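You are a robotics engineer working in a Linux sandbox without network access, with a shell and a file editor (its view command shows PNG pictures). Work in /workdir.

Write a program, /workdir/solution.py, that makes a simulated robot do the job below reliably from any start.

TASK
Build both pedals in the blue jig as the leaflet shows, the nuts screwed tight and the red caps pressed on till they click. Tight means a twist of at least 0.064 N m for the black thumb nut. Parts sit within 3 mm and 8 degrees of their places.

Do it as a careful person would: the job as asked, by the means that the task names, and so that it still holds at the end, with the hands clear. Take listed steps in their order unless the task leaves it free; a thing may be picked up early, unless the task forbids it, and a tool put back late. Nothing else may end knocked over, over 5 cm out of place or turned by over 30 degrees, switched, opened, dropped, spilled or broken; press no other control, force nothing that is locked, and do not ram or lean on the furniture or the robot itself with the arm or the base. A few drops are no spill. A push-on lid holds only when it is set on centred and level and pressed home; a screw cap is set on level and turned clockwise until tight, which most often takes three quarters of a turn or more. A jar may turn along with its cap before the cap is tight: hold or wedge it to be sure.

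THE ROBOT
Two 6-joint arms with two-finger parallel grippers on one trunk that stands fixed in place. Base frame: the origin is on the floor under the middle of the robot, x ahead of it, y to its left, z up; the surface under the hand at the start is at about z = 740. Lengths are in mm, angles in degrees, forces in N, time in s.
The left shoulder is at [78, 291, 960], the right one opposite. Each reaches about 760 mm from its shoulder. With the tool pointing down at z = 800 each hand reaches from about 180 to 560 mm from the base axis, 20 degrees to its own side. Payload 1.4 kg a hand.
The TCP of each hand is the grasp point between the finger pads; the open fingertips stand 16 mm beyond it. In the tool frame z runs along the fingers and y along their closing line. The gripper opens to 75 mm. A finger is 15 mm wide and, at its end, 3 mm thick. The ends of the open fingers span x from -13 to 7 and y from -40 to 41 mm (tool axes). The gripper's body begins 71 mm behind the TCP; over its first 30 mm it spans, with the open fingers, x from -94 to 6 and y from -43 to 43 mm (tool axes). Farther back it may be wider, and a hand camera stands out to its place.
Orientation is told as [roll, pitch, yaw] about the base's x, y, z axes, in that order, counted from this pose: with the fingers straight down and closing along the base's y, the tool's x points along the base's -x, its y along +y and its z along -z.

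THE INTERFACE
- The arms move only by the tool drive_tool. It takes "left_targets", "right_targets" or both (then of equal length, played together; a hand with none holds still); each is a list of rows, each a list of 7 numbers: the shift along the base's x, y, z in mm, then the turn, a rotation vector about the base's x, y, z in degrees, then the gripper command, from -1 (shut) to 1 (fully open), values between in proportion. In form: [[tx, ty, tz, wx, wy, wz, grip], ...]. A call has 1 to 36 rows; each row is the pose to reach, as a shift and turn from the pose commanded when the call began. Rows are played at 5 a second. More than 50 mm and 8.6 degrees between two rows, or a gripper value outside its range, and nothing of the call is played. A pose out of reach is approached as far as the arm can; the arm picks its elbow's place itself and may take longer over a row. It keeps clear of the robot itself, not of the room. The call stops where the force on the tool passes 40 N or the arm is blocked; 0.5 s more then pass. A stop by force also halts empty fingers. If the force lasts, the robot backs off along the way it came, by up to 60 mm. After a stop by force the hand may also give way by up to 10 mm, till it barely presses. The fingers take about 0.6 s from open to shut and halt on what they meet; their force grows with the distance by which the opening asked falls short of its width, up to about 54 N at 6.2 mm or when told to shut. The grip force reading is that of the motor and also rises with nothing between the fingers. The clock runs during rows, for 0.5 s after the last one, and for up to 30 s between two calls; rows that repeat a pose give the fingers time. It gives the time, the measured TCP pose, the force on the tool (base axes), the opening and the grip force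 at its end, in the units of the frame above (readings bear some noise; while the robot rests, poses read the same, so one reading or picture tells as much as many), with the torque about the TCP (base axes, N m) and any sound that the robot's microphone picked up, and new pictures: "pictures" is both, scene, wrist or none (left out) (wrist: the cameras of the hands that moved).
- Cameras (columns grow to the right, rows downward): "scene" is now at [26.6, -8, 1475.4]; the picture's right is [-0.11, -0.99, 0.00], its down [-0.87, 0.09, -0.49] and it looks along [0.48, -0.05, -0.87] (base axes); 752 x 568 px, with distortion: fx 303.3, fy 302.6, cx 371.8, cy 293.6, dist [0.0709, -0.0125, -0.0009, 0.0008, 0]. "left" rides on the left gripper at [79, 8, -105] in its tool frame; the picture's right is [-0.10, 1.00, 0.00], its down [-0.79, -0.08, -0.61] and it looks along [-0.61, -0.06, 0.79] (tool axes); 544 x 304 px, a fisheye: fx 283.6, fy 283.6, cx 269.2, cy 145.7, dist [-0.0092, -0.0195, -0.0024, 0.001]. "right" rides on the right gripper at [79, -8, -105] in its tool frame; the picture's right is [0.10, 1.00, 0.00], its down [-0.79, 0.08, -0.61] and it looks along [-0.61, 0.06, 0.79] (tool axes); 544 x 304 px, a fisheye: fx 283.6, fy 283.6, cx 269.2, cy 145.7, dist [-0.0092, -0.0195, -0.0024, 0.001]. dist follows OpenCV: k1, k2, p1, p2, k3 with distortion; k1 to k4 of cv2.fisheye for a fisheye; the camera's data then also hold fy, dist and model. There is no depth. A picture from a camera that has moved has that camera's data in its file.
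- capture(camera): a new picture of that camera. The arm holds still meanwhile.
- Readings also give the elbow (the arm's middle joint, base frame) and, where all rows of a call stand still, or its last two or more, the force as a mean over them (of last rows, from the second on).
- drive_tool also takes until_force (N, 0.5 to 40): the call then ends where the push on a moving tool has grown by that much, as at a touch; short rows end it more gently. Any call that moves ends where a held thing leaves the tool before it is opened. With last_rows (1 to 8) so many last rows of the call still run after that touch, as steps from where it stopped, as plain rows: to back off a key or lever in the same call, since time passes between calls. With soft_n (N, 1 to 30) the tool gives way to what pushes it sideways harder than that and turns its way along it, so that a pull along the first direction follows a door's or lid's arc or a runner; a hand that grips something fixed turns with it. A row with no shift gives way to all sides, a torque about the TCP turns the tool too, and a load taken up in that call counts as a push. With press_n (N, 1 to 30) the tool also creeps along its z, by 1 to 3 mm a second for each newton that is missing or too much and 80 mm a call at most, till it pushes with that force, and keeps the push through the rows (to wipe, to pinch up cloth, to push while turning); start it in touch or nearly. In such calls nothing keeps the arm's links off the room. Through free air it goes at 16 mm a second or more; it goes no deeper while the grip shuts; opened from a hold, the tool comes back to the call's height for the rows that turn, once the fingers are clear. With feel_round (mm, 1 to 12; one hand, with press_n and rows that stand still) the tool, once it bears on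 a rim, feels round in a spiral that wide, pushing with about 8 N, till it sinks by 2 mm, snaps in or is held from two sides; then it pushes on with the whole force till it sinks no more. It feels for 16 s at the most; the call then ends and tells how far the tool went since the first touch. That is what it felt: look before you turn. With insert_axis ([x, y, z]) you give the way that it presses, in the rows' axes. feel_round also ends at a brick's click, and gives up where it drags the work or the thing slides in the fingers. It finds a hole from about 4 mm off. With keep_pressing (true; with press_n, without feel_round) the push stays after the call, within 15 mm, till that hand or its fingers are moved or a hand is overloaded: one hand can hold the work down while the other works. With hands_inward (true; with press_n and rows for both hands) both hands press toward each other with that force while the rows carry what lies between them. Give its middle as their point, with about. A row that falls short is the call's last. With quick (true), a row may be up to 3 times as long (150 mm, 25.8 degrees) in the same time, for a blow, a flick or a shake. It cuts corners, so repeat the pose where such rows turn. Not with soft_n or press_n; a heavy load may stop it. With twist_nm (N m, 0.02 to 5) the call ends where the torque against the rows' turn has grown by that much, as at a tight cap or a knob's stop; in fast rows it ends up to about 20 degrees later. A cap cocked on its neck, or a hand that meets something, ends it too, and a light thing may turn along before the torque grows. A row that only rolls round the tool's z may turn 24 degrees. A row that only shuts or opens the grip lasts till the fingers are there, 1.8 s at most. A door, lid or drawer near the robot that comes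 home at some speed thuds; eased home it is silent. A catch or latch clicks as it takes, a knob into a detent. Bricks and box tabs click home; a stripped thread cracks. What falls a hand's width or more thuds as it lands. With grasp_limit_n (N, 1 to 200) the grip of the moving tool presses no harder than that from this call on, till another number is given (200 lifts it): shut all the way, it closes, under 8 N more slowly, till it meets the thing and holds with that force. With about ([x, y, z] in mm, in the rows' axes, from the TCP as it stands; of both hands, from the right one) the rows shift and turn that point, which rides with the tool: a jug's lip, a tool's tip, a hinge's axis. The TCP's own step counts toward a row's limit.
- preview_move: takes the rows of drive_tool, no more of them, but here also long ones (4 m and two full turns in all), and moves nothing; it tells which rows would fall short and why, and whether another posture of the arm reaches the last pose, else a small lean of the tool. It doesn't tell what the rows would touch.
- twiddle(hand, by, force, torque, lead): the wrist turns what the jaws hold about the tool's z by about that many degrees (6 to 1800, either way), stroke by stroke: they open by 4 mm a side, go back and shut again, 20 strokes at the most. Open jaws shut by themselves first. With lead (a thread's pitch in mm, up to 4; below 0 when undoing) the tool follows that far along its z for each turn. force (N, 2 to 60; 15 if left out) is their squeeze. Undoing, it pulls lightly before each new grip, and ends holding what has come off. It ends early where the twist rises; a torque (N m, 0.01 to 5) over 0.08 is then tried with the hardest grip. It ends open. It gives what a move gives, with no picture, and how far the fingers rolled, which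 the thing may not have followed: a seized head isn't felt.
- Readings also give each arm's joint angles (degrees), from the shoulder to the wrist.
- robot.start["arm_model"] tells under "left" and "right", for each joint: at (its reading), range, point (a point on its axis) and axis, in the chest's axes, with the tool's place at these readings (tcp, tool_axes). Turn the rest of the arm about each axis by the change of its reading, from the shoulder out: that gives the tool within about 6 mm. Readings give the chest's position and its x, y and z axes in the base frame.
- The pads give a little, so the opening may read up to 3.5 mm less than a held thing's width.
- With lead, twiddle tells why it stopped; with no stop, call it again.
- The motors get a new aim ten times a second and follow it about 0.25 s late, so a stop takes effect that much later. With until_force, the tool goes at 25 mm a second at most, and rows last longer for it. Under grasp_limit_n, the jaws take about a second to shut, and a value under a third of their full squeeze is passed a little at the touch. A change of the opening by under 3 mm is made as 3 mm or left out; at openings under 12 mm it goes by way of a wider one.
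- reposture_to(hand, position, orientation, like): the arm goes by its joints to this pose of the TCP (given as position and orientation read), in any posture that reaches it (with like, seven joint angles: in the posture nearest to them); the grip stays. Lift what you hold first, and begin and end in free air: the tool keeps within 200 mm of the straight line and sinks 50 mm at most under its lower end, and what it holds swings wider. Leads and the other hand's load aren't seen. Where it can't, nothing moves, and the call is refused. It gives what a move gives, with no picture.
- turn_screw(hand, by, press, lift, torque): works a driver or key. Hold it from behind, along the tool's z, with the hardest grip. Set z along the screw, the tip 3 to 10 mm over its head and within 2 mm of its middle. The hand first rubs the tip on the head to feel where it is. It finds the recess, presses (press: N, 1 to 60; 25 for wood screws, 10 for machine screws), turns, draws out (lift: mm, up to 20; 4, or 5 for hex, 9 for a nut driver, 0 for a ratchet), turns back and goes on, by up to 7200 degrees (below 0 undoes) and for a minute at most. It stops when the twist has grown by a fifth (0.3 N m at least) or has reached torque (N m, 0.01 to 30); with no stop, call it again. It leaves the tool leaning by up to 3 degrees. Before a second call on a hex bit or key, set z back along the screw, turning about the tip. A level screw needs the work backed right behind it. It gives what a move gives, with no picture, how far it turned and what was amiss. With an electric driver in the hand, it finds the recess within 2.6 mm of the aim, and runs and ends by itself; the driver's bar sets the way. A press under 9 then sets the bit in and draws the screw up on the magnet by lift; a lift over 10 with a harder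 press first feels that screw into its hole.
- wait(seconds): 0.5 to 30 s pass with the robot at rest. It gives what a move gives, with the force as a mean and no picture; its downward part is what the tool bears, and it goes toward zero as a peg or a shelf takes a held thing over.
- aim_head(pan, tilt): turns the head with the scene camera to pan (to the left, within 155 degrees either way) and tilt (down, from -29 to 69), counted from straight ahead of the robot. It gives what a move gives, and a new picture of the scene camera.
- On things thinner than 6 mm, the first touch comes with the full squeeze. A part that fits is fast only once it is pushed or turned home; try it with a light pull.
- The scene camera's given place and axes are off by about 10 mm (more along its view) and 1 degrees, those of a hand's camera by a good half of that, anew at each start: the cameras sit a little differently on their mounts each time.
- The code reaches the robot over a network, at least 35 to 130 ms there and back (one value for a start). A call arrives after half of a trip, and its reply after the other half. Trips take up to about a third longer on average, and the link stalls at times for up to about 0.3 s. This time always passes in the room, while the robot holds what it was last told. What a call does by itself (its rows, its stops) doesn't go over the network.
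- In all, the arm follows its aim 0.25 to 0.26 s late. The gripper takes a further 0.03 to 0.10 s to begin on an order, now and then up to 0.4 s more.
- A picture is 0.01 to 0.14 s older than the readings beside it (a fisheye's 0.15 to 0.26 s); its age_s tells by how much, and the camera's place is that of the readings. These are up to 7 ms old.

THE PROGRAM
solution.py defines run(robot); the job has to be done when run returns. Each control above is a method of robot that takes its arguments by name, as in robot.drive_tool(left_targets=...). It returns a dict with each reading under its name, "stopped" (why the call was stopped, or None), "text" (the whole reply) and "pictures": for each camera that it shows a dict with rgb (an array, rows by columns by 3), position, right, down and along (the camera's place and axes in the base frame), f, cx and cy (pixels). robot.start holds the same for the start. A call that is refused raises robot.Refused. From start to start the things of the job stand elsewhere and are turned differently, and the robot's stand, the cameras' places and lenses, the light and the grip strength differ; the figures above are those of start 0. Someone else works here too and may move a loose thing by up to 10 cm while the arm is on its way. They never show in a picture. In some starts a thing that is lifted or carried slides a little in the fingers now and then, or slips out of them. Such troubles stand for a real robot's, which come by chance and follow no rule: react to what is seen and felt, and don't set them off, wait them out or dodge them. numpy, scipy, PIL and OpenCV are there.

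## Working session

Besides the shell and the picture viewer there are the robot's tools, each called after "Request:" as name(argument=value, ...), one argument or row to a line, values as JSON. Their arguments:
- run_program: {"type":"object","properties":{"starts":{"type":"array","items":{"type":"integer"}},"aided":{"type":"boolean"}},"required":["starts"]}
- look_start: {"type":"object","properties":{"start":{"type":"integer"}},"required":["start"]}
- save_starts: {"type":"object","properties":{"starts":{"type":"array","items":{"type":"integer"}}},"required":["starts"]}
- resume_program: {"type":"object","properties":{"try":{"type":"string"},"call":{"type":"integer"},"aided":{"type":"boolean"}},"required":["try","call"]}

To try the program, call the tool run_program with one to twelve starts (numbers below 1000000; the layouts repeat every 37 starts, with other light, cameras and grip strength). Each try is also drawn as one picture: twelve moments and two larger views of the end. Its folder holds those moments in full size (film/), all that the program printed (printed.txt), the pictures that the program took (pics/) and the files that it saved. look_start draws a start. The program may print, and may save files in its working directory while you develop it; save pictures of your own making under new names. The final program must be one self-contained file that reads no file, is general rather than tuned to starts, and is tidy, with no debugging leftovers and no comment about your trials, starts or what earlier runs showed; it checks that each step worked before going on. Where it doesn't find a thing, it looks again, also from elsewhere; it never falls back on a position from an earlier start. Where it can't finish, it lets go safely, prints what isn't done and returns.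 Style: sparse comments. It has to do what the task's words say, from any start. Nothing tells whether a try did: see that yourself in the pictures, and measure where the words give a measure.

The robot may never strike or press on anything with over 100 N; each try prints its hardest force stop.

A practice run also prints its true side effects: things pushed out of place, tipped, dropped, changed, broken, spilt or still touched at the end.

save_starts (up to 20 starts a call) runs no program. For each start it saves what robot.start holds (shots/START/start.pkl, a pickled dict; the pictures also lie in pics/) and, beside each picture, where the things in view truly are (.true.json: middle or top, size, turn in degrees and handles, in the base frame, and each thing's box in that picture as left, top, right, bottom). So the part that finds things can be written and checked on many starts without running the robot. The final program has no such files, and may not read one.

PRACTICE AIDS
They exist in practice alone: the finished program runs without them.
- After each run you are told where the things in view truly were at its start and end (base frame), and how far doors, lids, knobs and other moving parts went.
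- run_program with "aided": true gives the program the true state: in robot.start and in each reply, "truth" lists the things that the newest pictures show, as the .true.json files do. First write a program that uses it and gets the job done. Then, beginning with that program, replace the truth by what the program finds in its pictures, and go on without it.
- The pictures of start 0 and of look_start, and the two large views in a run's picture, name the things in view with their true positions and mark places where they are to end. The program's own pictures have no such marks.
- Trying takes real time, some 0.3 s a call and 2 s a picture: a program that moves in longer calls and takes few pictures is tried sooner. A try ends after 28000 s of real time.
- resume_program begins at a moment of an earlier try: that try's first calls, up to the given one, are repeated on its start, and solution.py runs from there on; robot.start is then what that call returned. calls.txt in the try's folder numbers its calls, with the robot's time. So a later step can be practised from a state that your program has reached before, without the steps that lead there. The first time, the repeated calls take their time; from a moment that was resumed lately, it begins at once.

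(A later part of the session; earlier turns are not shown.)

```bash
cd /workdir && cat src/h_work.py
```

```text
SQUEEZE = {'seal': 14, 'cap': 22}
GRIP_FORCE = 30
HOPS = [(0, 0, 0), (0.7, 0, 0), (-0.7, 0, 0), (0, 0.6, 3), (0, -0.6, -3), (1.4, 0, 0), (-1.4, 0, 0), (0.7, 0.6, -5), (-0.7, -0.6, 5),
        (2.2, 0, 0), (-2.2, 0, 0)]  # away from the shoulder, across, turn
SPOTS = [(50, 0)] + [(x, s * y) for x, y in ((55, 70), (55, 125), (45, 190), (45, 250), (150, 168), (175, 265)) for s in (1, -1)]


def ground_axes(hand):
    """Level directions away from the shoulder and across."""
    away = unit((hand.pose.p - hand.cell.base.local(hand.arm.points[0])) * (1, 1, 0))
    return np.array([away, np.cross(Z, away)])


def follow(cell, view, part):
    """Where the held part no longer shows as expected, finds how it has slid in the fingers."""
    pose, rest, cov, shown, pads = part.pose, part.rest, part.cov, max(part.shown, 10), Z * 7
    best, slid = part.found + 0.13, None
    part.cov = hinged(pads - pose.p, (3, 0.3, 3), (1.5, 8, 3))
    for slide, degrees in itertools.product((0, 4, -4, 8), (0, 10, -10)):
        part.pose = pose.turned(turn(Y, degrees), pads).shifted(-view.pose.R[2] * slide)
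        fit([view], cell.scene(), [part], only=[part], reaches=(8, 5, 3, 2))
        score = part.found * min(1, part.shown / shown)
        if score > max(best, 0.4):
            best, slid = score, part.pose
    if slid: say('    SLID', f6(slid.minus(pose)), '%.2f' % best) #DEV
    part.pose, part.rest, part.cov = slid or pose, slid or rest, cov


def watch(cell, hand, *free, learn=True):
    """A look that also keeps track of what the hand holds."""
    view = cell.look(hand, *free, learn=learn)
    if hand.load is not None and hand.load.found < 0.75:
        follow(cell, view, hand.load)
    return view


def line_up(cell, hand, goal, free, tolerance, tries=4):
    """Looks and corrects till the tool stands at goal(). Only the way across is trimmed finely: the arm does not hold the others."""
    for k in range(tries):
        watch(cell, hand, *free)
        miss = hand.pose.minus(goal())
        away, across = ground_axes(hand) @ miss[:3]
        say('    miss %.1f %.1f %.1f' % (away, across, miss[2]), f1(np.degrees(miss[3:])), st(hand)) #DEV
        near = abs(across) < tolerance and abs(away) < tolerance + 1.2 and abs(miss[2]) < 2.6
        if near and np.degrees(np.linalg.norm(miss[3:5])) < 1.5 and abs(np.degrees(miss[5])) < 3 or k == tries - 1:
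            break
        hand.drive([goal()], pace=1.2 if np.linalg.norm(miss[:3]) < 5 else 4, trim=0.25)


def pick(cell, part, leg):
    hand, grip = leg.hand, leg.grip
    held = part.pose.inv() @ leg.source @ grip.pose
    say('pick', part.kind, f1(part.pose.p), show(leg), stamp(cell)) #DEV

    def goal():
        return (part.pose @ held).shifted(-Z * 0.7)

    cell.travel(hand, goal().shifted(leg.approach), grip.opening)
    cell.look(hand, part)
    if part.shown > 10 and part.found < 0.22:
        part.trusted = False
        raise Trouble('the %s is not where it was' % part.kind)
    hand.drive([goal().shifted(leg.approach * share) for share in (0.85, 0)], pace=7, dwell=2)
    line_up(cell, hand, goal, [part], 1.0, 3)
    if np.linalg.norm(hand.pose.p - goal().p) < 5:
        hand.drive([hand.pose], 0, dwell=6, loose=True, grasp_limit_n=SQUEEZE.get(part.kind, GRIP_FORCE))
        say('  shut', st(hand)) #DEV
    if not -3.5 < hand.gap - grip.width < 1.5:
        part.trusted = False
        hand.drive([], grip.opening, dwell=3)
        hand.drive([hand.pose.shifted(leg.approach)], pace=7)
        raise Trouble('the fingers did not get the %s' % part.kind)
    pose = hand.pose.inv() @ part.pose @ held @ grip.pose.inv()
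    pose = pose.shifted(-Y * (pose @ grip.point)[1])
    part.put(pose, hinged(pose.R @ grip.point, (0.6, 0.3, 0.6), (1, 2, 1.5)), hand)
    part.solids, part.waiting = SHADED.get(part.kind, part.solids), False
    hand.load, hand.width = part, hand.gap
    hand.drive([hand.pose.shifted(Z * part.rise)], pace=7, loose=True)
    watch(cell, hand, part)
    part.rest = part.pose


def tool_for(part, target, like):
    """The tool's pose that brings the held part to the target; a round part keeps the hand as near to `like` as it can."""
    if part.kind in SYMMETRY:
        return target @ part.pose.inv()
    R = swing(like.R @ part.pose.axis, target.axis) @ like.R
    return Pose(target.p - R @ part.pose.p, R)


def spots_for(part, room, rests, waiting=False):
    """Free places on the board. A part that is to wait there must not stand in front of the jig."""
    shape, points, stops = Silhouette(part.kind, [], []), room.points[room.points[:, 2] > 1], []
    for place, (cost, rest) in itertools.product(SPOTS, enumerate(rests)):
        ready = part.kind not in STRAYS or rest[2, 2] > 0.9 and (not waiting or part.kind == 'cap' or place[0] > 100)
        for yaw in range(0, SYMMETRY.get(part.kind, 1) if abs(rest[2, 2]) > 0.9 else 360, 30):
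            pose = shape.resting(place, turn(Z, yaw) @ rest, 0)
            near = pose.local(points)
            near = near[np.linalg.norm(near - shape.middle, axis=1) < shape.radius + 12]
            if not len(near) or min(solid.distance(near).min() for solid in part.solids) > 9:
                stops.append(Stop(pose, 10, range(7 if part.kind in RINGS else 1), cost, ready))
    return stops


def set_down(cell, part, leg):
    hand, like = leg.hand, leg.target @ leg.grip.pose
    say('set down', part.kind, f1(leg.target.p), f1(leg.target.axis), stamp(cell)) #DEV

    def tool(height):
        return tool_for(part, leg.target.shifted(Z * height), like)

    cell.travel(hand, tool(leg.drop + 18))
    line_up(cell, hand, lambda: tool(leg.drop + 12), [part], 2.5, 2)
    hand.drive([tool(leg.drop - 2.5)], pace=2.5, dwell=2, loose=True)
    say('  down', f6(where(part).minus(leg.target)), st(hand)) #DEV
    hand.release()
    part.trusted = False
    hand.drive([hand.pose.shifted(leg.retreat)], pace=7, loose=True)
    hunt(cell, part)
    part.waiting = leg.stop.ready and np.linalg.norm(part.pose.p - leg.target.p) < 15


def put_away(cell, hand):
    """Stands what the hand holds on a free spot."""
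    part, tool = hand.load, hand.load.pose.inv()
    grip, room = Grip(tool @ (0.3, 0, 6), tool.R, hand.width + 1, 6, 0), Room(cell.obstacles())
    for rests in (RESTS[part.kind][:1], RESTS[part.kind]):
        here = Stop(where(part), 0, room=Room([cell.trunk]))
        for leg in Router([hand], [grip], part, room, here, spots_for(part, room, rests)).legs():
            return set_down(cell, part, leg)
    raise Trouble('there is no place for the %s' % part.kind)


def route(cell, part, others, later=None):
    """The carries that take a part to its seat. With the room as it will be `later`, the last one begins where the part can wait."""
    room, best = Room(others), []
    ready = part.waiting if later else part.kind not in STRAYS or part.pose.axis[2] > 0.9
    start, goal = Stop(part.pose, part.rise, ready=ready), part.seat.stop(later)
    for most, rests in enumerate([(), RESTS[part.kind][:1], RESTS[part.kind]], 1):
        if ready or rests:
            spots = spots_for(part, room, rests, bool(later))
            legs = Router(cell.hands, grips_of(part.kind), part, room, start, [goal], spots).legs(most)
            best = min(best, legs, key=cost_of)
            if cost_of(best) < 8 * most:
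                break
    return best


def cost_of(legs):
    return legs[0].cost if legs else np.inf


def touching(a, b):
    return min(solid.distance(b.pose.local(a.pose @ a.skin)).min() for solid in b.solids) < 3


def blocker(cell, part, legs, busy):
    """A loose part that has to be moved before this one, if any."""
    seated = Thing(part.kind, part.solids, part.seat.home)

    def distance(other):
        return min(np.linalg.norm((other.pose.p - end.pose.p)[:2]) for end in (part, seated))

    near = sorted((p for p in cell.parts if p.kind in STRAYS and not p.done and p not in busy and distance(p) < 230), key=distance)
    for other in near:
        if touching(other, seated) or part.kind not in STRAYS and touching(other, part):
            return other
    if cost_of(legs) > 7 * len(legs):
        for other in near:
            if cost_of(route(cell, part, cell.obstacles(part, other))) < cost_of(legs) - 4:
                return other
    if near and not legs and route(cell, part, cell.obstacles(part, *near)):
        return near[0]


def bring(cell, part, later=None, busy=()):
    """Clears the way and sets the part down as often as needed till one carry takes it to its seat; gives that carry."""
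    busy = [*busy, part]
    for _ in range(6):
        legs = route(cell, part, cell.obstacles(part), later)
        say('route', part.kind, ' > '.join(map(show, legs)), '%.1f' % cost_of(legs), 'to wait' * bool(later), stamp(cell)) #DEV
        if later and len(legs) == 1:
            return legs[0]
        other = blocker(cell, part, legs, busy)
        if other:
            say('in the way', other.kind, f1(other.pose.p)) #DEV
            other.waiting = False
            bring(cell, other, later=Room(outlook(cell, other)), busy=busy)
        elif len(legs) == 1:
            return legs[0]
        elif legs:
            with noted(part, legs[0]):
                pick(cell, part, legs[0])
                set_down(cell, part, legs[0])
        else:
            break
    part.trusted = False
    raise Trouble('there is no way to carry the %s' % part.kind)


@contextlib.contextmanager
def noted(part, leg):
    """Notes the hand and grip of a carry that fails, so that the next plan prefers others."""
    try:
        yield
    except Trouble:
        part.tried.append((leg.hand, leg.grip))
        raise


def outlook(cell, part):
    """The obstacles as they will stand when the part's turn comes."""
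    step = list(STEPS).index
    built = [other for other in cell.parts if other is not part and step(other.kind) <= step(part.kind)]
    return cell.obstacles(part, *built) + [Thing(other.kind, other.solids, other.seat.home) for other in built]
```

```bash
cd /workdir && cat src/i_steps.py
```

```text
STEPS = {  # the leaflet's order: height of the foot, heights to let go at, edges on the way down (height, how true the aim must be)
    'spindle': (4, [0], [(16, 0.5), (11, 0), (4.7, 0)]),
    'seal': (24, range(0, 50, 4), [(100, 0.8)]),
    'large bearing': (28, range(0, 50, 4), [(96, 0.8)]),
    'body': (28, [0], [(96, 0.8), (89, 0), (10, 0.5), (7, 0)]),
    'small bearing': (102, range(14), [(22, 0.35), (13, 0)]),
    'bush': (108, range(14), [(16, 0.35), (7, 0)]),
    'nut': (115.6, [3], [(8.4, 0.35)]),
    'cap': (104, [0], [(23, 0.8)]),
    'reflector': (42, range(0, 22, 2), [(52, 0.3)])}
TIGHT = 0.13  # N m, with a margin over what is asked


class Seat:
    """Where a part belongs. The pedal tells which of its parts are in place, by kind."""

    def __init__(self, kind, y, pedal):
        height, self.drops, self.edges = STEPS[kind]
        self.kind, self.home, self.pedal = kind, Pose((JIG_X, y, height)), pedal

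    @property
    def guides(self):
        return [self.pedal[kind] for kind in ('body', 'spindle') if kind in self.pedal][:1]

    def lean(self):
        """How the pedal stands off its ideal place."""
        return next((guide.pose @ guide.seat.home.inv() for guide in self.guides), Pose())

    def stop(self, room):
        return Stop(self.home, self.edges[0][0] + 5, self.drops, room=room)

    def offset(self, part):
        return (self.lean() @ self.home).local(where(part) @ part.skin.mean(0)) - part.skin.mean(0)

    def holds(self, part):
        x, y, z = self.offset(part)
        return part.trusted and part.hand is None and np.hypot(x, y) < 2 and z < (7 if self.kind == 'nut' else 1.8)

    def find(self, cell, part, view):
        """Looks for the part in this seat, or caught above it."""
        best, pose, last, top = 0.3, None, part.pose, self.edges[0][0]
        part.trusted = True
        for height in np.arange(5.5 if self.kind == 'nut' else 0, top + 3, 2.5):
            part.put((self.lean() @ self.home).shifted(Z * height), spread((0.4, 0.4, 1.5), 2))
            fit([view], cell.scene(), [part], only=[part], reaches=(4, 2, 2))
            score = part.found * min(1, part.shown / 8)
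            if score > best and self.offset(part)[2] > -1.8:
                best, pose = score, part.pose
                if score > 0.45 and self.holds(part):
                    break
        part.put(pose or last, spread(0.5, 1.5))
        part.trusted, part.misses, part.rise = pose is not None, 0, top + 8 - self.offset(part)[2]
        say('  in seat', part.kind, f1(self.offset(part)), '%.2f' % best, part.shown, part.trusted) #DEV
        return part.trusted

    def take(self, part):
        part.put(self.home, hinged(Z * (10 - self.home.p[2]), (0.25, 0.25, 0.1), (0.35, 0.35, 1)))
        part.done, self.pedal[self.kind] = True, part


def held_at(part, leg, height, hop=(0, 0, 0)):
    """The tool's pose that holds the part so high above its seat."""
    target = (part.seat.lean() @ leg.target).shifted(Z * height + np.array(hop[:2]) @ ground_axes(leg.hand))
    return tool_for(part, Pose(target.p, turn(Z, hop[2]) @ target.R), leg.target @ leg.grip.pose)


def lower(cell, part, leg, end):
    """Lowers the held part toward its seat; where it lands on an edge it is lifted and aimed anew."""
    hand, seat, hops = leg.hand, part.seat, iter(HOPS)
    cell.travel(hand, held_at(part, leg, seat.edges[0][0] + 16))
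    for edge, tolerance in seat.edges:
        hop = (0, 0, 0)
        while True:
            if tolerance:
                if seat.offset(part)[2] > edge + 25:
                    hand.drive([held_at(part, leg, edge + 12)], pace=8, dwell=0, loose=True)
                hand.drive([held_at(part, leg, edge + 5.5, hop)], pace=3)
                line_up(cell, hand, lambda: held_at(part, leg, edge + 5.5, hop), [part, *seat.guides], tolerance)
            hand.drive([held_at(part, leg, max(edge - 6, end - 1.5), hop)], pace=2, dwell=2, loose=True)
            height = seat.offset(part)[2]
            if height > edge - 3.5:
                view = watch(cell, hand, part, learn=False)
                height = seat.offset(part)[2] + view.pose.p[2] - hand.pose.p[2]
            say('  edge %.0f at %.1f' % (edge, height), f1(ground_axes(hand) @ seat.offset(part)), st(hand)) #DEV
            if height < edge - 1.2:
                break
            hop, tolerance = next(hops, None), 0.35
            hand.drive([hand.pose.shifted(Z * (9 if hop else seat.edges[0][0] + 12 - height))], pace=5, dwell=0, loose=True)
            if hop is None:
                raise Trouble('the %s does not go on' % part.kind)
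    if edge - 6 > end - 1:
        hand.drive([held_at(part, leg, end - 1.5)], pace=8 if edge - end > 20 else 2, dwell=2, loose=True)
    say('  lowered', f1(seat.offset(part)), st(hand)) #DEV


def press_on(cell, cap, leg):
    """Presses the held cap straight down, harder and harder, till it snaps."""
    hand = leg.hand
    line_up(cell, hand, lambda: held_at(cap, leg, 9), [cap, *cap.seat.guides], 0.5)
    rest, drift = held_at(cap, leg, 3), np.zeros(6)
    hand.drive([rest], pace=2, loose=True)
    hand.sounds = ''
    for force in range(5, 36, 3):
        snapped = 'snap' in hand.sounds or 'click' in hand.sounds
        hand.drive([hand.pressing(rest, force).moved(-drift)], pace=3, loose=True)
        drift += 0.7 * hand.pose.minus(rest) * (1, 1, 0, 1, 1, 0)
        say('  press', force, f6(hand.pose.minus(rest)), st(hand), hand.sounds) #DEV
        if snapped:
            break
    hand.drive([rest.shifted(-Z * 3)], pace=5, loose=True)


def widest_sweep(cell, nut, options):
    """Of these hands and grips, the one that turns the nut farthest in a stroke, and its headings, clockwise."""
    room, sweeps = Room(cell.obstacles(nut)), []
    headings = np.arange(176, -180, -4)
    for hand, grip in options:
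        poses = [Pose(nut.seat.home.p, turn(Z, heading)) @ grip.pose for heading in headings]
        cost = hand.reach(np.array([pose.p for pose in poses]), np.array([pose.R for pose in poses]))[1]
        clear = [c < 1.4 and hand.reaches(pose.shifted(Z * 26)) and room.clearance(pose, hand.shape(grip.opening)) > 2
                 for pose, c in zip(poses, cost)]
        for free, run in itertools.groupby(range(len(poses)), clear.__getitem__):
            run = headings[list(run)][:56]
            if free and len(run) > 4:
                sweeps.append((len(run) - 3 * awkwardness(poses[0].R[None])[0] - 2 * hand.parked, hand, grip, run[::2]))
    return max(sweeps, key=lambda sweep: sweep[0], default=(0, None, None, []))[1:]


def start_thread(cell, nut, leg):
    """Sets the held nut on the spindle and gives it its first turn."""
    headings = widest_sweep(cell, nut, [(leg.hand, leg.grip)])[2][1:]
    say('  first stroke', headings[:1], headings[-1:]) #DEV
    if len(headings):
        leg.target = Pose(leg.target.p, turn(Z, headings[0]))
    lower(cell, nut, leg, leg.drop)
    if len(headings):
        first, centre = held_at(nut, leg, 4), nut.seat.lean() @ nut.seat.home.p
        leg.hand.drive([first.turned(turn(Z, heading - headings[0]), centre) for heading in headings], twist_nm=0.1)


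def tighten(cell, nut):
    """Turns the nut in strokes, the hand circling it, till the twist has twice stopped the hand with the nut down."""
    seat, grips = nut.seat, [grip for grip in grips_of('nut') if not grip.cost]
    hand, grip, headings = widest_sweep(cell, nut, itertools.product(cell.hands, grips))
    if hand is None:
        raise Trouble('no hand can turn the nut')
    say('tighten', hand.side, hd(grip.pose.R), headings[0], headings[-1], stamp(cell)) #DEV
    height, firm = seat.offset(nut)[2], 0

    def circle(headings, sink=0.0):
        centre = seat.lean() @ seat.home.p + Z * (height - sink)
        return [Pose(centre, turn(Z, heading)) @ grip.pose for heading in headings]

    cell.travel(hand, circle(headings[:1], -24)[0], grip.opening)
    cell.look(hand, *seat.guides)
    hand.drive(circle(headings[:1]), pace=7)
    for _ in range(3200 // (headings[0] - headings[-1]) + 4):
        nut.put((seat.lean() @ seat.home).shifted(Z * height), spread((0.3, 0.3, 0.6), 1))
        cell.look(hand, nut, *seat.guides)
        height = max(seat.offset(nut)[2], -0.5)
        hand.drive(circle(headings[:1]), 0, dwell=4, grasp_limit_n=45 if firm else GRIP_FORCE)
        gripped = abs(hand.gap - grip.width) < 2.5
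        reply = hand.drive(circle(headings[1:], 1.2 if height > 5 else 0.5), twist_nm=TIGHT if firm else 0.09) if gripped else {}
        stopped = 'torque' in (reply.get('stopped') or '')
        passed = headings[headings > (hand.pose @ grip.pose.inv()).yaw - 4]
        say('  stroke h %.1f firm %d stopped %d after %d' % (height, firm, stopped, 8 * len(passed)), st(hand), f1(100 * np.array(reply.get(hand.side + '_moment', 0)))) #DEV
        hand.drive([], grip.opening, dwell=1)
        tight = gripped and height < 2 and (firm and stopped and len(passed) < 7 or firm > 3)
        if tight or not gripped:
            break
        firm = firm + 1 if stopped or height < 0.2 else 0
        height -= 8 * len(passed) / 360 * (not stopped)
        hand.drive(circle(passed[::-1]))
    hand.drive([hand.pose.shifted(Z * 24)], pace=8)
    if not tight:
        nut.trusted = False
        raise Trouble('the nut does not get tight')


def fit_in(cell, part, leg):
    hand, seat = leg.hand, part.seat
    if part.kind == 'nut':
        start_thread(cell, part, leg)
    elif part.kind == 'cap':
        lower(cell, part, leg, 10.5)
        press_on(cell, part, leg)
    else:
        lower(cell, part, leg, leg.drop)
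    hand.release()
    part.put(seat.lean() @ seat.home, spread(0.5, 1.5))
    if part.kind == 'reflector':
        body = seat.pedal['body']
        side = body.pose.local(seat.home.p)[1]
        body.solids = [solid for solid in body.solids if solid.seen or solid.centre[1] * side < 0]
    seat.find(cell, part, cell.look(hand))
    clear = max(leg.retreat[2], seat.edges[0][0] + 14 - leg.drop if part.kind in RINGS else 0)
    hand.drive([hand.pose.shifted(np.r_[leg.retreat[:2], clear])], pace=10, loose=True)


def relocate(cell, part, view=None):
    """Finds a part again; if it was last at its seat, there first."""
    seat, views = part.seat, []
    if seat and np.hypot(*seat.offset(part)[:2]) < 30:
        part.trusted = False
        for height in (5, seat.edges[0][0], 5):
            views.append(glance(cell, seat.home.p + Z * height, views))
            if seat.find(cell, part, views[-1]):
                return
    hunt(cell, part, view)


def recover(cell):
    """Frees the hands, and finds again whatever is not where it was thought to be."""
    view = survey(cell) if cell.adrift else None
    for hand in cell.hands:
        if hand.load is not None:
            put_away(cell, hand)
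    for part in cell.parts:
        if not part.trusted or part.misses > 1:
            relocate(cell, part, view)


def survey(cell):
    """Finds the board, shows it to both hands, and gives the head's view of it."""
    base, view = overview(cell)
    cell.settle(base)
    cell.adrift = False
    say('base', f1(base.p), '%.1f' % base.yaw) #DEV
    for hand, side in zip(cell.hands, (1, -1)):
        hand.P[19:25, 19:25] += np.diag(hand.SPREADS[19:25] ** 2) * (np.trace(hand.P[19:22, 19:22]) < 200)
        glance(cell, np.array([75, 60 * side, 0.0]), hands=[hand])
    return view


def allot(cell):
    """Gives each part a seat, the leftmost part of a kind the leftmost seat."""
    if cell.parts[0].seat: return #DEV
    pedals = {y: {} for y in (-SOCKET_Y, SOCKET_Y)}
    for kind in STEPS:
        offsets = (-CHANNEL_Y, CHANNEL_Y) if kind == 'reflector' else (0,)
        parts = sorted((part for part in cell.parts if part.kind == kind), key=lambda part: (part.pose @ part.skin.mean(0))[1])
        for part, (y, offset) in zip(parts, itertools.product(pedals, offsets)):
            part.seat = Seat(kind, y + offset, pedals[y])


def fetch_early(cell, part):
    """Moves a part to where it can wait, if the growing pedals would make it hard to get at."""
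    later = outlook(cell, part)
    cost = cost_of(route(cell, part, later))
    say('later', part.kind, f1(part.pose.p), '%.1f' % cost, stamp(cell)) #DEV
    if cost > 9 and (np.isinf(cost) or cost_of(route(cell, part, cell.obstacles(part), later=Room(later))) < cost - 2):
        bring(cell, part, later=Room(later))


def install(cell, part):
    if not part.seat.holds(part):
        leg = bring(cell, part)
        with noted(part, leg):
            pick(cell, part, leg)
            fit_in(cell, part, leg)
    if not part.trusted:
        relocate(cell, part)
    if not part.seat.holds(part):
        raise Trouble('the %s did not reach its seat' % part.kind)
    if part.kind == 'nut':
        tighten(cell, part)
    part.seat.take(part)


def persist(cell, step, *arguments, tries=6):
    for k in range(tries):
        try:
            recover(cell)
            return step(cell, *arguments)
        except cell.mishaps as trouble:
            if not isinstance(trouble, Trouble): import traceback; say(traceback.format_exc()) #DEV
            print('Trying again:' if k < tries - 1 else 'Giving up:', trouble)
            say('TROUBLE', trouble, stamp(cell)) #DEV
    raise Trouble('a step failed %d times' % tries)
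```

```bash
cd /workdir && cat src/e_plan.py src/f_cell.py src/z_run.py dev/hooks.py
```

```text
SYMMETRY = {'spindle': 60, 'body': 180, 'reflector': 180}


class Bulk:
    """Convex blocks that move together."""

    def __init__(self, blocks):
        self.blocks = blocks
        most = max(len(block.planes) for block in blocks)
        self.planes = np.stack([np.resize(block.planes, (most, 4)) for block in blocks], 1).astype(np.float32)
        self.skin = np.vstack([block.skin(15) for block in blocks] + [block.corners for block in blocks])

    def carrying(self, thing, pose):
        corners = [(x, y, z) for x, y, z in itertools.product(*zip(thing.skin.min(0), thing.skin.max(0)))]
        return Bulk(self.blocks + [Block(pose @ corners, OTHER)])


class Room:
    """What a hand must keep clear of."""

    def __init__(self, things):
        self.points = np.vstack([where(thing) @ thing.skin for thing in things])
        self.slabs = [(where(thing), solid) for thing in things for solid in thing.solids if solid.radius > 100]

    def clearance(self, pose, bulk, most=20.0):
        skin = pose @ bulk.skin
        near = self.points[((self.points > skin.min(0) - most) & (self.points < skin.max(0) + most)).all(1)]
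        gaps = [solid.distance(at.local(skin)).min() for at, solid in self.slabs]
        if len(near):
            local = np.vstack([pose.local(near).T, np.ones(len(near))]).astype(np.float32)
            gaps.append((bulk.planes @ local).max(0).min())
        return float(min([most, *gaps]))


class Grip:
    """The tool's pose in a part's frame when it holds the part at a point, `depth` along the fingers."""

    def __init__(self, point, R, width, depth, cost, aside=0.3):
        self.pose = Pose(point - R @ (aside, 0, depth), R)
        self.point, self.width, self.cost = np.array(point, float), width, cost
        self.opening = min(FULL_GAP, width + 2 * SPARE)


def ring_grip(kind, tilt, below, cost, aside=0.3):
    """A grip whose fingertips end `below` the ring's foot."""
    _, r, _, h, _ = RINGS[kind]
    corner = (6.3 - abs(aside)) * abs(np.sin(np.radians(tilt)))
    depth = 14 - (h / 2 + below - corner) / np.cos(np.radians(tilt))
    return Grip(Z * h / 2, attitude(0, tilt), 2 * r, np.clip(depth, 5, 10 if below > 0 else 14), cost, aside)


def grips_for(kind):
    upright, around = range(-55, 56, 5), range(-140, 141, 5)
    if kind in RINGS:
        return [ring_grip(kind, t, 3, 0) for t in upright] + [ring_grip(kind, t, -1.3, 3, np.clip(t / 3, -4, 4)) for t in upright]
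    if kind == 'spindle':
        return [Grip(Z * z, attitude(a, t), width, 5, cost) for a in range(0, 60, 10) for t in upright
                for z, width, cost in ((60, 8.9, 0), (98, 6.9, 0.7))]
    if kind == 'reflector':
        return [Grip(Z * 53, attitude(a, t), width, 8, cost) for t in upright for a, width, cost in ((0, 6.6, 0), (90, 13.7, 0.5))]
    if kind == 'cap':
        grips = [Grip(Z * z, attitude(0, t), 26, depth, cost + extra) for t in around
                 for z, cost in ((15, 0), (7, 2), (20, 2)) for depth, extra in ((5, 0), (9, 0.7), (12, 2.5))]
        return grips + [Grip(Z * 13.5, turn(X, a) @ attitude(0, t), 27, depth, cost) for a in (90, -90) for t in (0, 5, 10)
                        for depth, cost in ((6, 2), (13, 3.5), (18, 6))]
    grips = [Grip(Z * 71, attitude(a, t), 25.8, depth, cost) for a in range(0, 180, 15) for t in around
             for depth, cost in ((7, 0), (10, 0.7), (12.5, 3))]
    grips += [Grip(Z * z, attitude(a, t), 20.2, depth, 0.3 + abs(a) / 20 + cost) for z in (24, 36, 46) for a in (-30, -15, 0, 15, 30)
              for t in around if abs(t) > 35 for depth, cost in ((8, 0), (11.5, 2))]
    for y in (-36.6, 36.6):
        grips += [Grip((0, y, 56), attitude(90, t), 19.3, 6, 1.5) for t in around]
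        grips += [Grip((0, y, z), attitude(0, t), 13, 6, 2.5) for z in (24, 46) for t in around if abs(t) > 35]
        grips += [Grip((0, y, 34.9), turn(X, a) @ attitude(0, t), 61.8, 7, 2) for a in (90, -90) for t in range(0, 360, 10)]
    return grips


@functools.lru_cache(None)
def grips_of(kind):
    own = Room([Thing(kind, SHAPES[kind])])
    fingers = functools.lru_cache(None)(lambda gap: Bulk(finger_blocks(gap, 1)))
    return [grip for grip in grips_for(kind) if own.clearance(grip.pose, fingers(grip.opening)) > 1.5]


class Stop:
    """A place where a part is taken or left: it moves upright over `rise`, and is let go at one of the heights in `drops`.
    The last carry may only begin at a stop that is ready."""

    def __init__(self, pose, rise, drops=(0.0,), cost=0.0, ready=True, room=None):
        self.pose, self.rise, self.drops, self.cost, self.ready, self.room = pose, rise, drops, cost, ready, room


class Leg:
    """One carry: which hand, which grip, the part's pose at both ends, and the open hand's way in and out."""

    def __init__(self, router, start, end, cost):
        _, self.hand, self.grip, self.source = router.parts(*start)
        self.stop, _, _, self.target = router.parts(*end)
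        self.approach, (self.drop, self.retreat) = router.checked[start][1], router.checked[end]
        self.cost = cost


def awkwardness(R):
    """A hand sees best, and sags least, when it points down with a slight tilt."""
    tilt = np.degrees(np.arctan2(-R[:, 2, 0], -R[:, 2, 2])) - 12
    return (tilt / np.where(tilt > 0, 24, 40)) ** 2 + 12 * R[:, 2, 1] ** 2


class Router:
    """Finds the cheapest carries that take a part to a goal, setting it down on the way where one grip cannot do."""

    def __init__(self, hands, grips, part, room, start, goals, spots=()):
        self.hands, self.grips, self.room, self.stops = hands, grips, room, [start, *goals, *spots]
        self.own, self.goals = Room([Thing(part.kind, SHAPES[part.kind])]), 1 + len(goals)
        self.turns = [Pose(R=turn(Z, a)) for a in range(0, 360, SYMMETRY.get(part.kind, 15))]
        if part.kind in RINGS or part.kind == 'reflector':
            self.turns += [spun @ Pose(Z * part.skin[:, 2].max(), turn(X, 180)) for spun in self.turns]
        held = [[spun @ grip.pose for spun in self.turns] for grip in grips]
        p, R = np.array([[h.p for h in row] for row in held]), np.array([[h.R for h in row] for row in held])
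        self.cost = np.full((len(self.stops), len(hands)) + p.shape[:2], np.inf, np.float32)
        for n, stop in enumerate(self.stops):
            at, axes = stop.pose @ p, stop.pose.R @ R
            usable = (axes[..., 2, 2] < -0.55) & (np.abs(axes[..., 2, 1]) < 0.6)
            at, axes = at[usable], axes[usable]
            for h, hand in enumerate(hands):
                low, high = (hand.reach(at + Z * z, axes)[1] for z in (stop.drops[0], stop.rise + 12))
                self.cost[n, h][usable] = awkwardness(axes) + (low + high) / 2 + stop.cost
        for (h, hand), (g, grip) in itertools.product(enumerate(hands), enumerate(grips)):
            self.cost[0, h, g] += 2 * sum(used is hand and alike(grip, other) for used, other in part.tried)
        self.cost += np.array([grip.cost for grip in grips], np.float32)[:, None] / 2
        self.cost = self.cost.reshape(len(self.stops), -1, len(self.turns))
        self.useful = np.flatnonzero(np.isfinite(self.cost).any(2).sum(0) > 1)
        self.cost = self.cost[:, self.useful]
        self.best, self.checked = self.cost.min(2), {}

    def parts(self, n, k, s):
        h, g = divmod(self.useful[k], len(self.grips))
        return self.stops[n], self.hands[h], self.grips[g], self.stops[n].pose @ self.turns[s]

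    def way_out(self, hand, pose, grip):
        """The shift that takes the open hand clear of the part itself: upward if it can, else back along the fingers."""
        tool = pose @ grip.pose
        for way in (Z, -tool.axis):
            for length in range(8, 130, 8):
                gap = self.own.clearance(grip.pose.shifted(way @ pose.R * length), hand.shape(grip.opening))
                if gap < 1 or not hand.reaches(tool.shifted(way * length)):
                    break
                if gap > 7 and length >= 24:
                    return way * length

    def check(self, n, k, s):
        stop, hand, grip, pose = self.parts(n, k, s)
        room, bulk, tool = stop.room or self.room, hand.shape(grip.opening), pose @ grip.pose
        penalty, way = np.inf, None
        for drop in stop.drops:
            gap = room.clearance(tool.shifted(Z * drop), bulk)
            if drop == stop.drops[-1] or min(gap, room.clearance(tool.shifted(Z * drop), hand.shape(grip.width))) > 2:
                way = self.way_out(hand, pose.shifted(Z * drop), grip) if gap > -0.5 else None
                break
        if way is not None:
            shifts = [Z * z for z in np.arange(drop + 8, stop.rise + 30, 16)] + [Z * drop + way * t for t in (0.5, 1)]
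            above = min(room.clearance(tool.shifted(shift), bulk) for shift in shifts)
            if above > 2:
                penalty = 1.5 * (1 - min(gap, 5) / 5) ** 2 + 6 * max(0, 1 - gap) + 2 * (1 - min(above, 10) / 10) ** 2
                penalty += 0.04 * (drop - stop.drops[0])
        self.checked[n, k, s] = drop, way
        self.cost[n, k, s] += penalty
        self.best[n, k] = self.cost[n, k].min()

    def cheapest(self, most_legs):
        """The cost and the chain of (stop, grip) pairs, as far as the checks made so far allow."""
        unready = np.array([0 if stop.ready else np.inf for stop in self.stops], np.float32)
        fetched = np.where(np.arange(len(self.stops)) == 0, 0, np.inf).astype(np.float32)  # to get the part to each stop
        finish, layers, best = self.best[1:self.goals].min(0), [], (np.inf, [])
        for count in range(most_legs):
            at = np.flatnonzero(np.isfinite(fetched))
            if not len(at):
                break
            holding = fetched[at, None] + self.best[at]
            total = holding + unready[at, None] + finish
            m, k = np.unravel_index(total.argmin(), total.shape)
            if total[m, k] < best[0]:
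                chain = [(at[m], k), (1 + self.best[1:self.goals, k].argmin(), k)]
                for before, held in reversed(layers):
                    n = chain[0][0]
                    g = (held.min(0) + self.best[n]).argmin()
                    chain = [(before[held[:, g].argmin()], g), (n, g)] + chain
                best = float(total[m, k]), chain
            if count < most_legs - 1:
                layers.append((at, holding))
                fetched = (holding.min(0) + self.best).min(1) + 3
                fetched[:self.goals] = np.inf
        return best

    def legs(self, most_legs=1):
        for _ in range(4000 if len(self.useful) else 0):
            cost, chain = self.cheapest(most_legs)
            chain = [(n, k, int(self.cost[n, k].argmin())) for n, k in chain]
            unchecked = {key for key in chain if key not in self.checked}
            if not unchecked:
                return [Leg(self, start, end, cost) for start, end in zip(chain[::2], chain[1::2])]
            for key in unchecked:
                self.check(*key)
        return []


def alike(a, b):
    difference = a.pose.minus(b.pose)
    return np.linalg.norm(a.point - b.point) < 5 and np.degrees(np.linalg.norm(difference[3:])) < 18


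def crossing(hand, a, b, bulge, room, bulk, margin):
    """The poses between two, by the joints and with a bulge; None unless they keep the margin from the room."""
    qa, qb = (hand.reach(pose.p[None], pose.R[None])[0][0] for pose in (a, b))
    count = int(max(np.linalg.norm(a.p - b.p) / 12, np.degrees(np.abs(qa - qb).max()) / 4, np.abs(bulge).max() / 1.2)) + 1
    base, floors, path = hand.frame.inv(), [room.clearance(pose, bulk) - 0.5 for pose in (a, b)], {}
    for k in sorted(range(1, count), key=lambda k: -(k & -k)):
        t = k / count
        pose = path[k] = base @ hand.arm.forward(qa + t * (qb - qa) + np.radians(bulge) * np.sin(np.pi * t))[0]
        needed = min(margin, *(floor + 0.2 * np.linalg.norm(pose.p - end.p) for floor, end in zip(floors, (a, b))))
        if room.clearance(pose, bulk) < needed or bulge.any() and 0.15 < t < 0.85 and not hand.reaches(pose):
            return None
    return [path[k] for k in range(2, count - 1, 2)]


def free_path(hand, goal, room, bulk):
    """Poses that lead to the goal clear of the room: up, across by the joints, and down."""
    ends = []
    for pose in (hand.pose, goal):
        least, lifts = min(room.clearance(pose, bulk), 3) - 0.5, [pose]
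        for z in range(15, 181, 15):
            lifted = pose.shifted(Z * z)
            if not hand.reaches(lifted) or room.clearance(lifted, bulk) < least:
                break
            lifts.append(lifted)
        ends.append(lifts)
    steps = [{min(k, len(lifts) - 1) for k in (0, 2, 4, 7, 10, 12)} for lifts in ends]
    plain = np.array([(0, out - up, -out, 0, 0, 0) for up in (0, 15, 30, 50) for out in (0, 12)], float)
    wild = np.random.default_rng(0).normal(0, 20, (40, 6))
    for margin, bulges in ((14, plain), (7, plain), (7, wild)):
        for i, j, bulge in sorted(itertools.product(*steps, bulges), key=lambda way: 15 * (way[0] + way[1]) + 4 * np.abs(way[2]).sum()):
            a, b = ends[0][i], ends[1][j]
            path = crossing(hand, a, b, bulge, room, bulk, margin)
            if path is not None:
                return [a] * (2 if i else 0) + path + [b] * (2 if j else 0) + [goal]
    raise Trouble('no free way for the %s hand' % hand.side)


class Cell:
    """The workplace as the robot knows it."""

    def __init__(self, robot):
        self.robot, self.mishaps = robot, (Trouble, robot.Refused, ValueError)
        self.base = Pose((350, 0, TABLE_HEIGHT + THICKNESS))
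        self.hands = [Hand(self, side) for side in ('left', 'right')]
        self.board = Thing('board', board_solids())
        self.bench, self.shelf = Thing('bench', bench_solids()), Thing('shelf', [box((-150, 146), (-480, 480), (800, 841), FINGER, False)])
        shoulders = [Turned([(0, 840), (72, 840), (72, 1100), (0, 1100)], FINGER, hand.arm.points[0]) for hand in self.hands]
        self.trunk = Thing('trunk', [box((-150, 167), (-500, 500), (779, 862), FINGER)] + shoulders)
        self.parts = [Part(kind, place) for kind, place in HOMES] + [Part(kind) for kind in STRAYS for _ in range(2)]
        self.adrift = True
        self.settle(self.base)
        for hand in self.hands:
            hand.calibrate(robot.start['pictures'][hand.side])

    def settle(self, base):
        self.base = base
        self.shelf.pose = self.trunk.pose = base.inv()

    def scene(self):
        return [self.board] + [part for part in self.parts if part.trusted]

    def obstacles(self, *but):
        """What stands about; a part that is not found yet could be anywhere."""
        hazes = {min(part.skin[:, 2].max() + 10, 90) for part in self.parts if not part.trusted}
        standing = [thing for thing in self.scene() if thing not in but and thing.hand is None]
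        return [self.bench, self.trunk] + standing + [Thing('haze', [box(*AREA.T, (0, top), OTHER)]) for top in sorted(hazes)[-1:]]

    def park(self, hand):
        if not hand.parked:
            side = np.sign(hand.arm.points[0, 1])
            place = 270, side * min(390, 480 + side * self.base.p[1]), TABLE_HEIGHT + 260
            self.move(hand, hand.frame.inv() @ Pose(place, attitude(10 * side, 5)), FULL_GAP)
            hand.parked = True

    def travel(self, hand, goal, gap=None):
        self.park(next(other for other in self.hands if other is not hand))
        self.move(hand, goal, gap)

    def move(self, hand, goal, gap=None):
        """Takes a hand through free air to a pose; the fingers go to `gap` on the way."""
        bulk = hand.shape(hand.opening if hand.load is None else max(hand.gap, 0))
        if hand.load is not None:
            bulk, gap = bulk.carrying(hand.load, hand.load.pose), None
        elif gap is not None:
            bulk = Bulk(bulk.blocks + hand.shape(gap).blocks) if abs(gap - hand.opening) > 1 else bulk
        room = Room(self.obstacles())
        if gap is not None and room.clearance(hand.pose, bulk) < 2:
            self.move(hand, goal)
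            reply = hand.drive([goal], gap, dwell=3)
        else:
            reply = hand.drive(free_path(hand, goal, room, bulk), gap, pace=30)
        if not reply['stopped'] and 4.5 < np.linalg.norm(hand.lag) < 15:
            reply = hand.drive([goal], trim=0.7)
        if reply['stopped'] or np.linalg.norm(hand.pose.p - goal.p) > 15:
            raise Trouble('the %s hand did not get through: %s' % (hand.side, reply['stopped']))

    def look(self, hand, *free, learn=True):
        """Takes a picture, and corrects from it the hand's pose and those of the given things."""
        view, scene = hand.view(), self.scene()
        items = [view, *free]
        expected, poses, cov = view.pose, [item.pose for item in items], view.cov
        start, results = [expected] + [thing.rest for thing in free], []

        def match(reaches):
            share = fit([view], scene, items, reaches=reaches, start=start)
            return self.board.found if self.board.shown > 40 else share + 0.1

        for widen in (0, 1):
            view.cov = cov + widen * spread(8, 1.5) + (not learn) * spread(1, 0.3)
            restore(items, poses)
            if np.sqrt(np.trace(view.cov[:3, :3])) > 3.5:
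                search(view, scene + view.riders, view, only=[thing for thing in scene if thing.hand is None])
            balance(view, scene)
            quality = match((6, 3, 2))
            results.append((quality - 0.1 * widen, [item.pose for item in items]))
            if quality > 0.65:
                break
        if widen and results[0][0] > results[1][0]:
            view.cov, widen = cov, 0
            restore(items, results[0][1])
            quality = match((2,))
        note('look', hand, view, expected, quality, free, poses[1:]) #DEV
        view.good = quality > 0.48 and len(view.miss) > 25
        if not view.good:
            restore(items, poses)
            if self.board.shown > 150 and quality < 0.3:
                self.adrift = True
                raise Trouble('the board is not where it was')
        elif learn:
            hand.P[19:22, 19:22] += widen * 25 * np.eye(3)
            hand.learn(view.pose, view.fitted + spread(0.2, 0.06) / 2)
            for part in scene[1:]:
                if part.shown > 25 and part.hand is None and not part.done:
                    part.misses = part.misses + 1 if part.found < 0.1 else 0
                    if part.misses: say('    missing?', part.kind, f1(part.pose.p), part.shown, '%.2f' % part.found, part.misses) #DEV
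        return view


def restore(items, poses):
    for item, pose in zip(items, poses):
        item.pose = pose


def build(cell):
    persist(cell, allot)
    checkpoint(cell) #DEV
    for part in cell.parts:
        if part.kind in STRAYS:
            if any(other.done for other in cell.parts): break #DEV
            with contextlib.suppress(Trouble):
                persist(cell, fetch_early, part, tries=3)
    for k, kind in enumerate(STEPS):
        parts = [part for part in cell.parts if part.kind == kind]
        for part in sorted(parts, key=lambda part: part.seat.home.p[1], reverse=k % 2 == 1):
            if part.done: continue #DEV
            persist(cell, install, part)
            checkpoint(cell) #DEV


def withdraw(cell):
    """Sets down whatever is still held, and takes the hands out of the way."""
    for hand in cell.hands:
        with contextlib.suppress(*cell.mishaps):
            if hand.load is not None:
                put_away(cell, hand)
        with contextlib.suppress(*cell.mishaps):
            if hand.load is not None:
                hand.drive([hand.pose.shifted(-Z * (hand.pose.p[2] + THICKNESS))], pace=5, until_force=6)
                hand.release()
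                hand.drive([hand.pose.shifted(Z * 60)], pace=8)
    for hand in cell.hands:
        with contextlib.suppress(*cell.mishaps):
            cell.park(hand)


def run(robot):
    robot = Counted(robot) #DEV
    cell = Cell(robot)
    if STATE: cell = resume(robot._r) #DEV
    try:
        build(cell)
    except Trouble as trouble:
        print('Stopped:', trouble)
    finally:
        withdraw(cell)
    missing = [part.kind for part in cell.parts if not part.done]
    print('Not fitted: ' + ', '.join(missing) if missing else 'Both pedals are built.')
    say('END', missing, stamp(cell)) #DEV
import pickle, time as _time
LOG=[]; _T0=_time.time()
def f1(v): return '['+' '.join('%.1f'%a for a in np.ravel(v))+']'
def f6(e): return f1(e[:3])+f1(np.degrees(e[3:]))
def say(*a):
    with open('log.txt','a') as f: print(*a,file=f)
def note(tag,hand,view,expected,found,free,poses):
    n=len(LOG); cell=hand.cell
    rec=dict(n=n,side=hand.side,png=cv2.imencode('.png',view.rgb)[1],lens=(view.f,view.c,view.dist,view.fisheye),pose=(view.pose.p,view.pose.R),expected=(expected.p,expected.R),mount=(view.mount.p,view.mount.R),cov=view.cov,gap=hand.gap,
        read=(hand.read.p,hand.read.R),q=hand.q,slack=hand.slack,base=(cell.base.p,cell.base.R),found=found,call=cell.robot.n,
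        parts=[(t.kind,t.pose.p,t.pose.R,t.hand is not None,t.trusted,t in free,t.cov,poses[free.index(t)].p if t in free else None,poses[free.index(t)].R if t in free else None) for t in cell.parts if t.trusted],
        stats=[(t.kind,t.done,t.shown,t.found) for t in cell.parts if t.trusted])
    LOG.append(n); pickle.dump(rec,open('look_%03d.pkl'%n,'wb'))
    say('  #%d c%d %s %d %.2f e%s'%(n,cell.robot.n,hand.side[0],len(view.miss),found,f6(view.pose.minus(expected))),*['| %s %d %.2f d%s'%(t.kind,t.shown,t.found,f6(t.pose.minus(p))) for t,p in zip(free,poses)])
class Counted:
    def __init__(s,robot,n=0,start=None): s._r=robot; s.time=0; s.n=n; s.start=start or robot.start; s.Refused=robot.Refused; s.spent={}
    def __getattr__(s,name):
        f=getattr(s._r,name)
        def call(**k):
            t0=_time.time(); s.n+=1; s.last=f(**k); s.time=s.last.get('time',s.time); s.spent[name]=s.spent.get(name,0)+_time.time()-t0
            with open('replies.pkl','ab') as o: pickle.dump((s.n,name,k,{a:b for a,b in s.last.items() if a not in('pictures',)}),o)
            for l in s.last.get('text','').split('\n'):
                if any(w in l for w in('heard','out of reach','leant','left the')): say('  TEXT c%d'%s.n,l[:200])
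            return s.last
        return call
import io as _io, sys as _sys
class _P(pickle.Pickler):
    def persistent_id(s,o):
        if isinstance(o,Counted): return ('robot',)
        if isinstance(o,type) and o.__name__=='Refused': return ('refused',)
        if isinstance(o,type) and globals().get(o.__name__) is o: return ('class',o.__name__)
        if isinstance(o,list):
            for k,v in SHAPES.items():
                if o is v: return ('shape',k)
    def reducer_override(s,o):
        if isinstance(o,(Block,Turned)): o.outlines={}
        if isinstance(o,Hand): o.shapes={}
        return NotImplemented
def stamp(c): return '(c%d t%.0f r%.0f)'%(c.robot.n,c.robot.time,_time.time()-_T0)
def checkpoint(c,extra=None):
    n=c.robot.n
    with open('state_%03d.pkl'%n,'wb') as f: _P(f).dump((n,len(LOG),c,extra))
    say('== checkpoint',stamp(c),{k:round(v) for k,v in c.robot.spent.items()})
def resume(robot):
    import base64,zlib
    r=Counted(robot)
    class U(pickle.Unpickler):
        def persistent_load(s,p): return r if p[0]=='robot' else robot.Refused if p[0]=='refused' else globals()[p[1]] if p[0]=='class' else SHAPES[p[1]]
    r.n,k,c,extra=U(_io.BytesIO(zlib.decompress(base64.b64decode(STATE)))).load()
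    LOG.extend(range(k)); r.last=robot.start
    c.board=Thing('board',board_solids())
    return c
def hd(R): return '(%d,%d)'%(round(np.degrees(np.arctan2(-R[0,1],R[1,1]))),round(np.degrees(np.arctan2(-R[2,0],-R[2,2]))))
def show(l): return '%s%s%s g%s d%.0f to%s'%(l.hand.side[0],hd((l.source@l.grip.pose).R),hd((l.target@l.grip.pose).R),f1(l.grip.point[1:]),l.drop,f1(l.target.p[:2]))
def st(hand,r=None): return 'gap %.1f F%s lag%s'%(hand.gap,f1(hand.force),f1(hand.lag))
```

```bash
cd /workdir; cat dev/lib.py dev/ed.py
```

```text
import sys,pickle,glob,json,os,time
for _f in sorted(glob.glob('/workdir/src/[a-y]_*.py')): exec(compile(open(_f).read(),_f,'exec'))
from PIL import Image
np.set_printoptions(precision=2,suppress=True,linewidth=200)
def say(*a): pass
def note(*a): pass
def stamp(*a): return ''
class Fake:
    class Refused(Exception): pass
    def __init__(s,n): s.start=pickle.load(open(f'/workdir/shots/{n}/start.pkl','rb'))
def draw(v,sc=2,crop=None,dots=True):
    im=cv2.resize(v.rgb,None,fx=sc,fy=sc,interpolation=cv2.INTER_CUBIC)
    if dots:
      for u,n,m,w in zip(v.edges.uv,v.edges.normal,v.miss,v.weight):
        c=(0,255,0) if w>.3 and abs(m)<1 else (255,0,255) if w>.3 else (255,0,0)
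        cv2.circle(im,tuple(np.round(((u+.5)*sc-.5)*8).astype(int)),9,c,-1,cv2.LINE_AA,3)
    if v.fisheye: im=im[::-1,::-1]
    if crop: im=im[int(crop[1]*sc):int(crop[3]*sc),int(crop[0]*sc):int(crop[2]*sc)]
    return np.ascontiguousarray(im)
def sheet(ims,cols,f='/workdir/pics/a.png'):
    w=max(i.shape[1] for i in ims);h=max(i.shape[0] for i in ims)
    M=Image.new('RGB',(w*min(cols,len(ims)),h*((len(ims)+cols-1)//cols)))
    for k,i in enumerate(ims): M.paste(Image.fromarray(np.ascontiguousarray(i)),(k%cols*w,k//cols*h))
    M.save(f)
def hd(R): return round(np.degrees(np.arctan2(-R[0,1],R[1,1]))),round(np.degrees(np.arctan2(-R[2,0],-R[2,2])))
def f1(v): return '['+' '.join('%.1f'%a for a in np.ravel(v))+']'
def f6(e): return f1(e[:3])+f1(np.degrees(e[3:]))
class FH:
    pass
def rundir(n): return sorted(glob.glob('/workdir/runs/%03d_*'%n))[0] if isinstance(n,int) else '/workdir/runs/'+n
def load(run,n):
    """-> view, things (board first), record"""
    r=pickle.load(open(rundir(run)+'/look_%03d.pkl'%n,'rb'))
    f,c,d,fe=r['lens']; h=FH(); h.pose=Pose(*r['pose'])
    rgb=r['rgb'] if 'rgb' in r else cv2.imdecode(r['png'],1)
    v=View(dict(rgb=rgb,f=f[0],fy=f[1],cx=c[0],cy=c[1],dist=d,model='fisheye' if fe else ''),h.pose,Pose(*r['mount']),r['cov'],h)
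    fg=Thing('fingers',finger_solids(r['gap'])); fg.hand=h; fg.trusted=False; v.riders=[fg]
    T=[Thing('board',board_solids())]
    for k,p,R,inh,tr,free,cov,p0,R0 in r['parts']:
        t=Thing(k,SHAPES[k],Pose(p,R),cov); t.hand=h if inh else None; t.trusted=tr; t.free=free; t.before=Pose(p0,R0) if free else None; T.append(t)
    T[0].free=False
    return v,T,r
def zoom(v,pt,half=45,sc=5,dots=True):
    u=v.project(pt); x,y=(v.size-1-u) if v.fisheye else u
    x=np.clip(x,half,v.size[0]-half); y=np.clip(y,half,v.size[1]-half)
    return draw(v,sc,(int(x-half),int(y-half),int(x+half),int(y+half)),dots)
def replies(run):
    out=[]
    with open(rundir(run)+'/replies.pkl','rb') as f:
        while 1:
            try: out.append(pickle.load(f))
            except EOFError: return out
def origin(n):
    lb=[t['centre'] for c in ('scene','left','right') for t in json.load(open(f'/workdir/shots/{n%37}/pics/000_{c}.true.json'))['things'] if t['name']=='large pedal bearing']
    O=np.mean(np.unique(lb,axis=0),0); O[2]=752; return O
def true_bodies(n):
    th={tuple(t['centre']):t for c in ('scene','left','right') for t in json.load(open(f'/workdir/shots/{n%37}/pics/000_{c}.true.json'))['things'] if t['name']=='pedal body'}
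    return [(np.array(k)-origin(n),t['yaw'],t['tilt']) for k,t in th.items()]
def sub(f,a,b,n=1):
    f=f if '/' in f else '/workdir/src/'+[x for x in __import__('os').listdir('/workdir/src') if x.startswith(f+'_')][0]
    s=open(f).read(); assert s.count(a)>=1,(f,a)
    assert n==0 or s.count(a)==1,('ambiguous',f,a)
    open(f,'w').write(s.replace(a,b))
```

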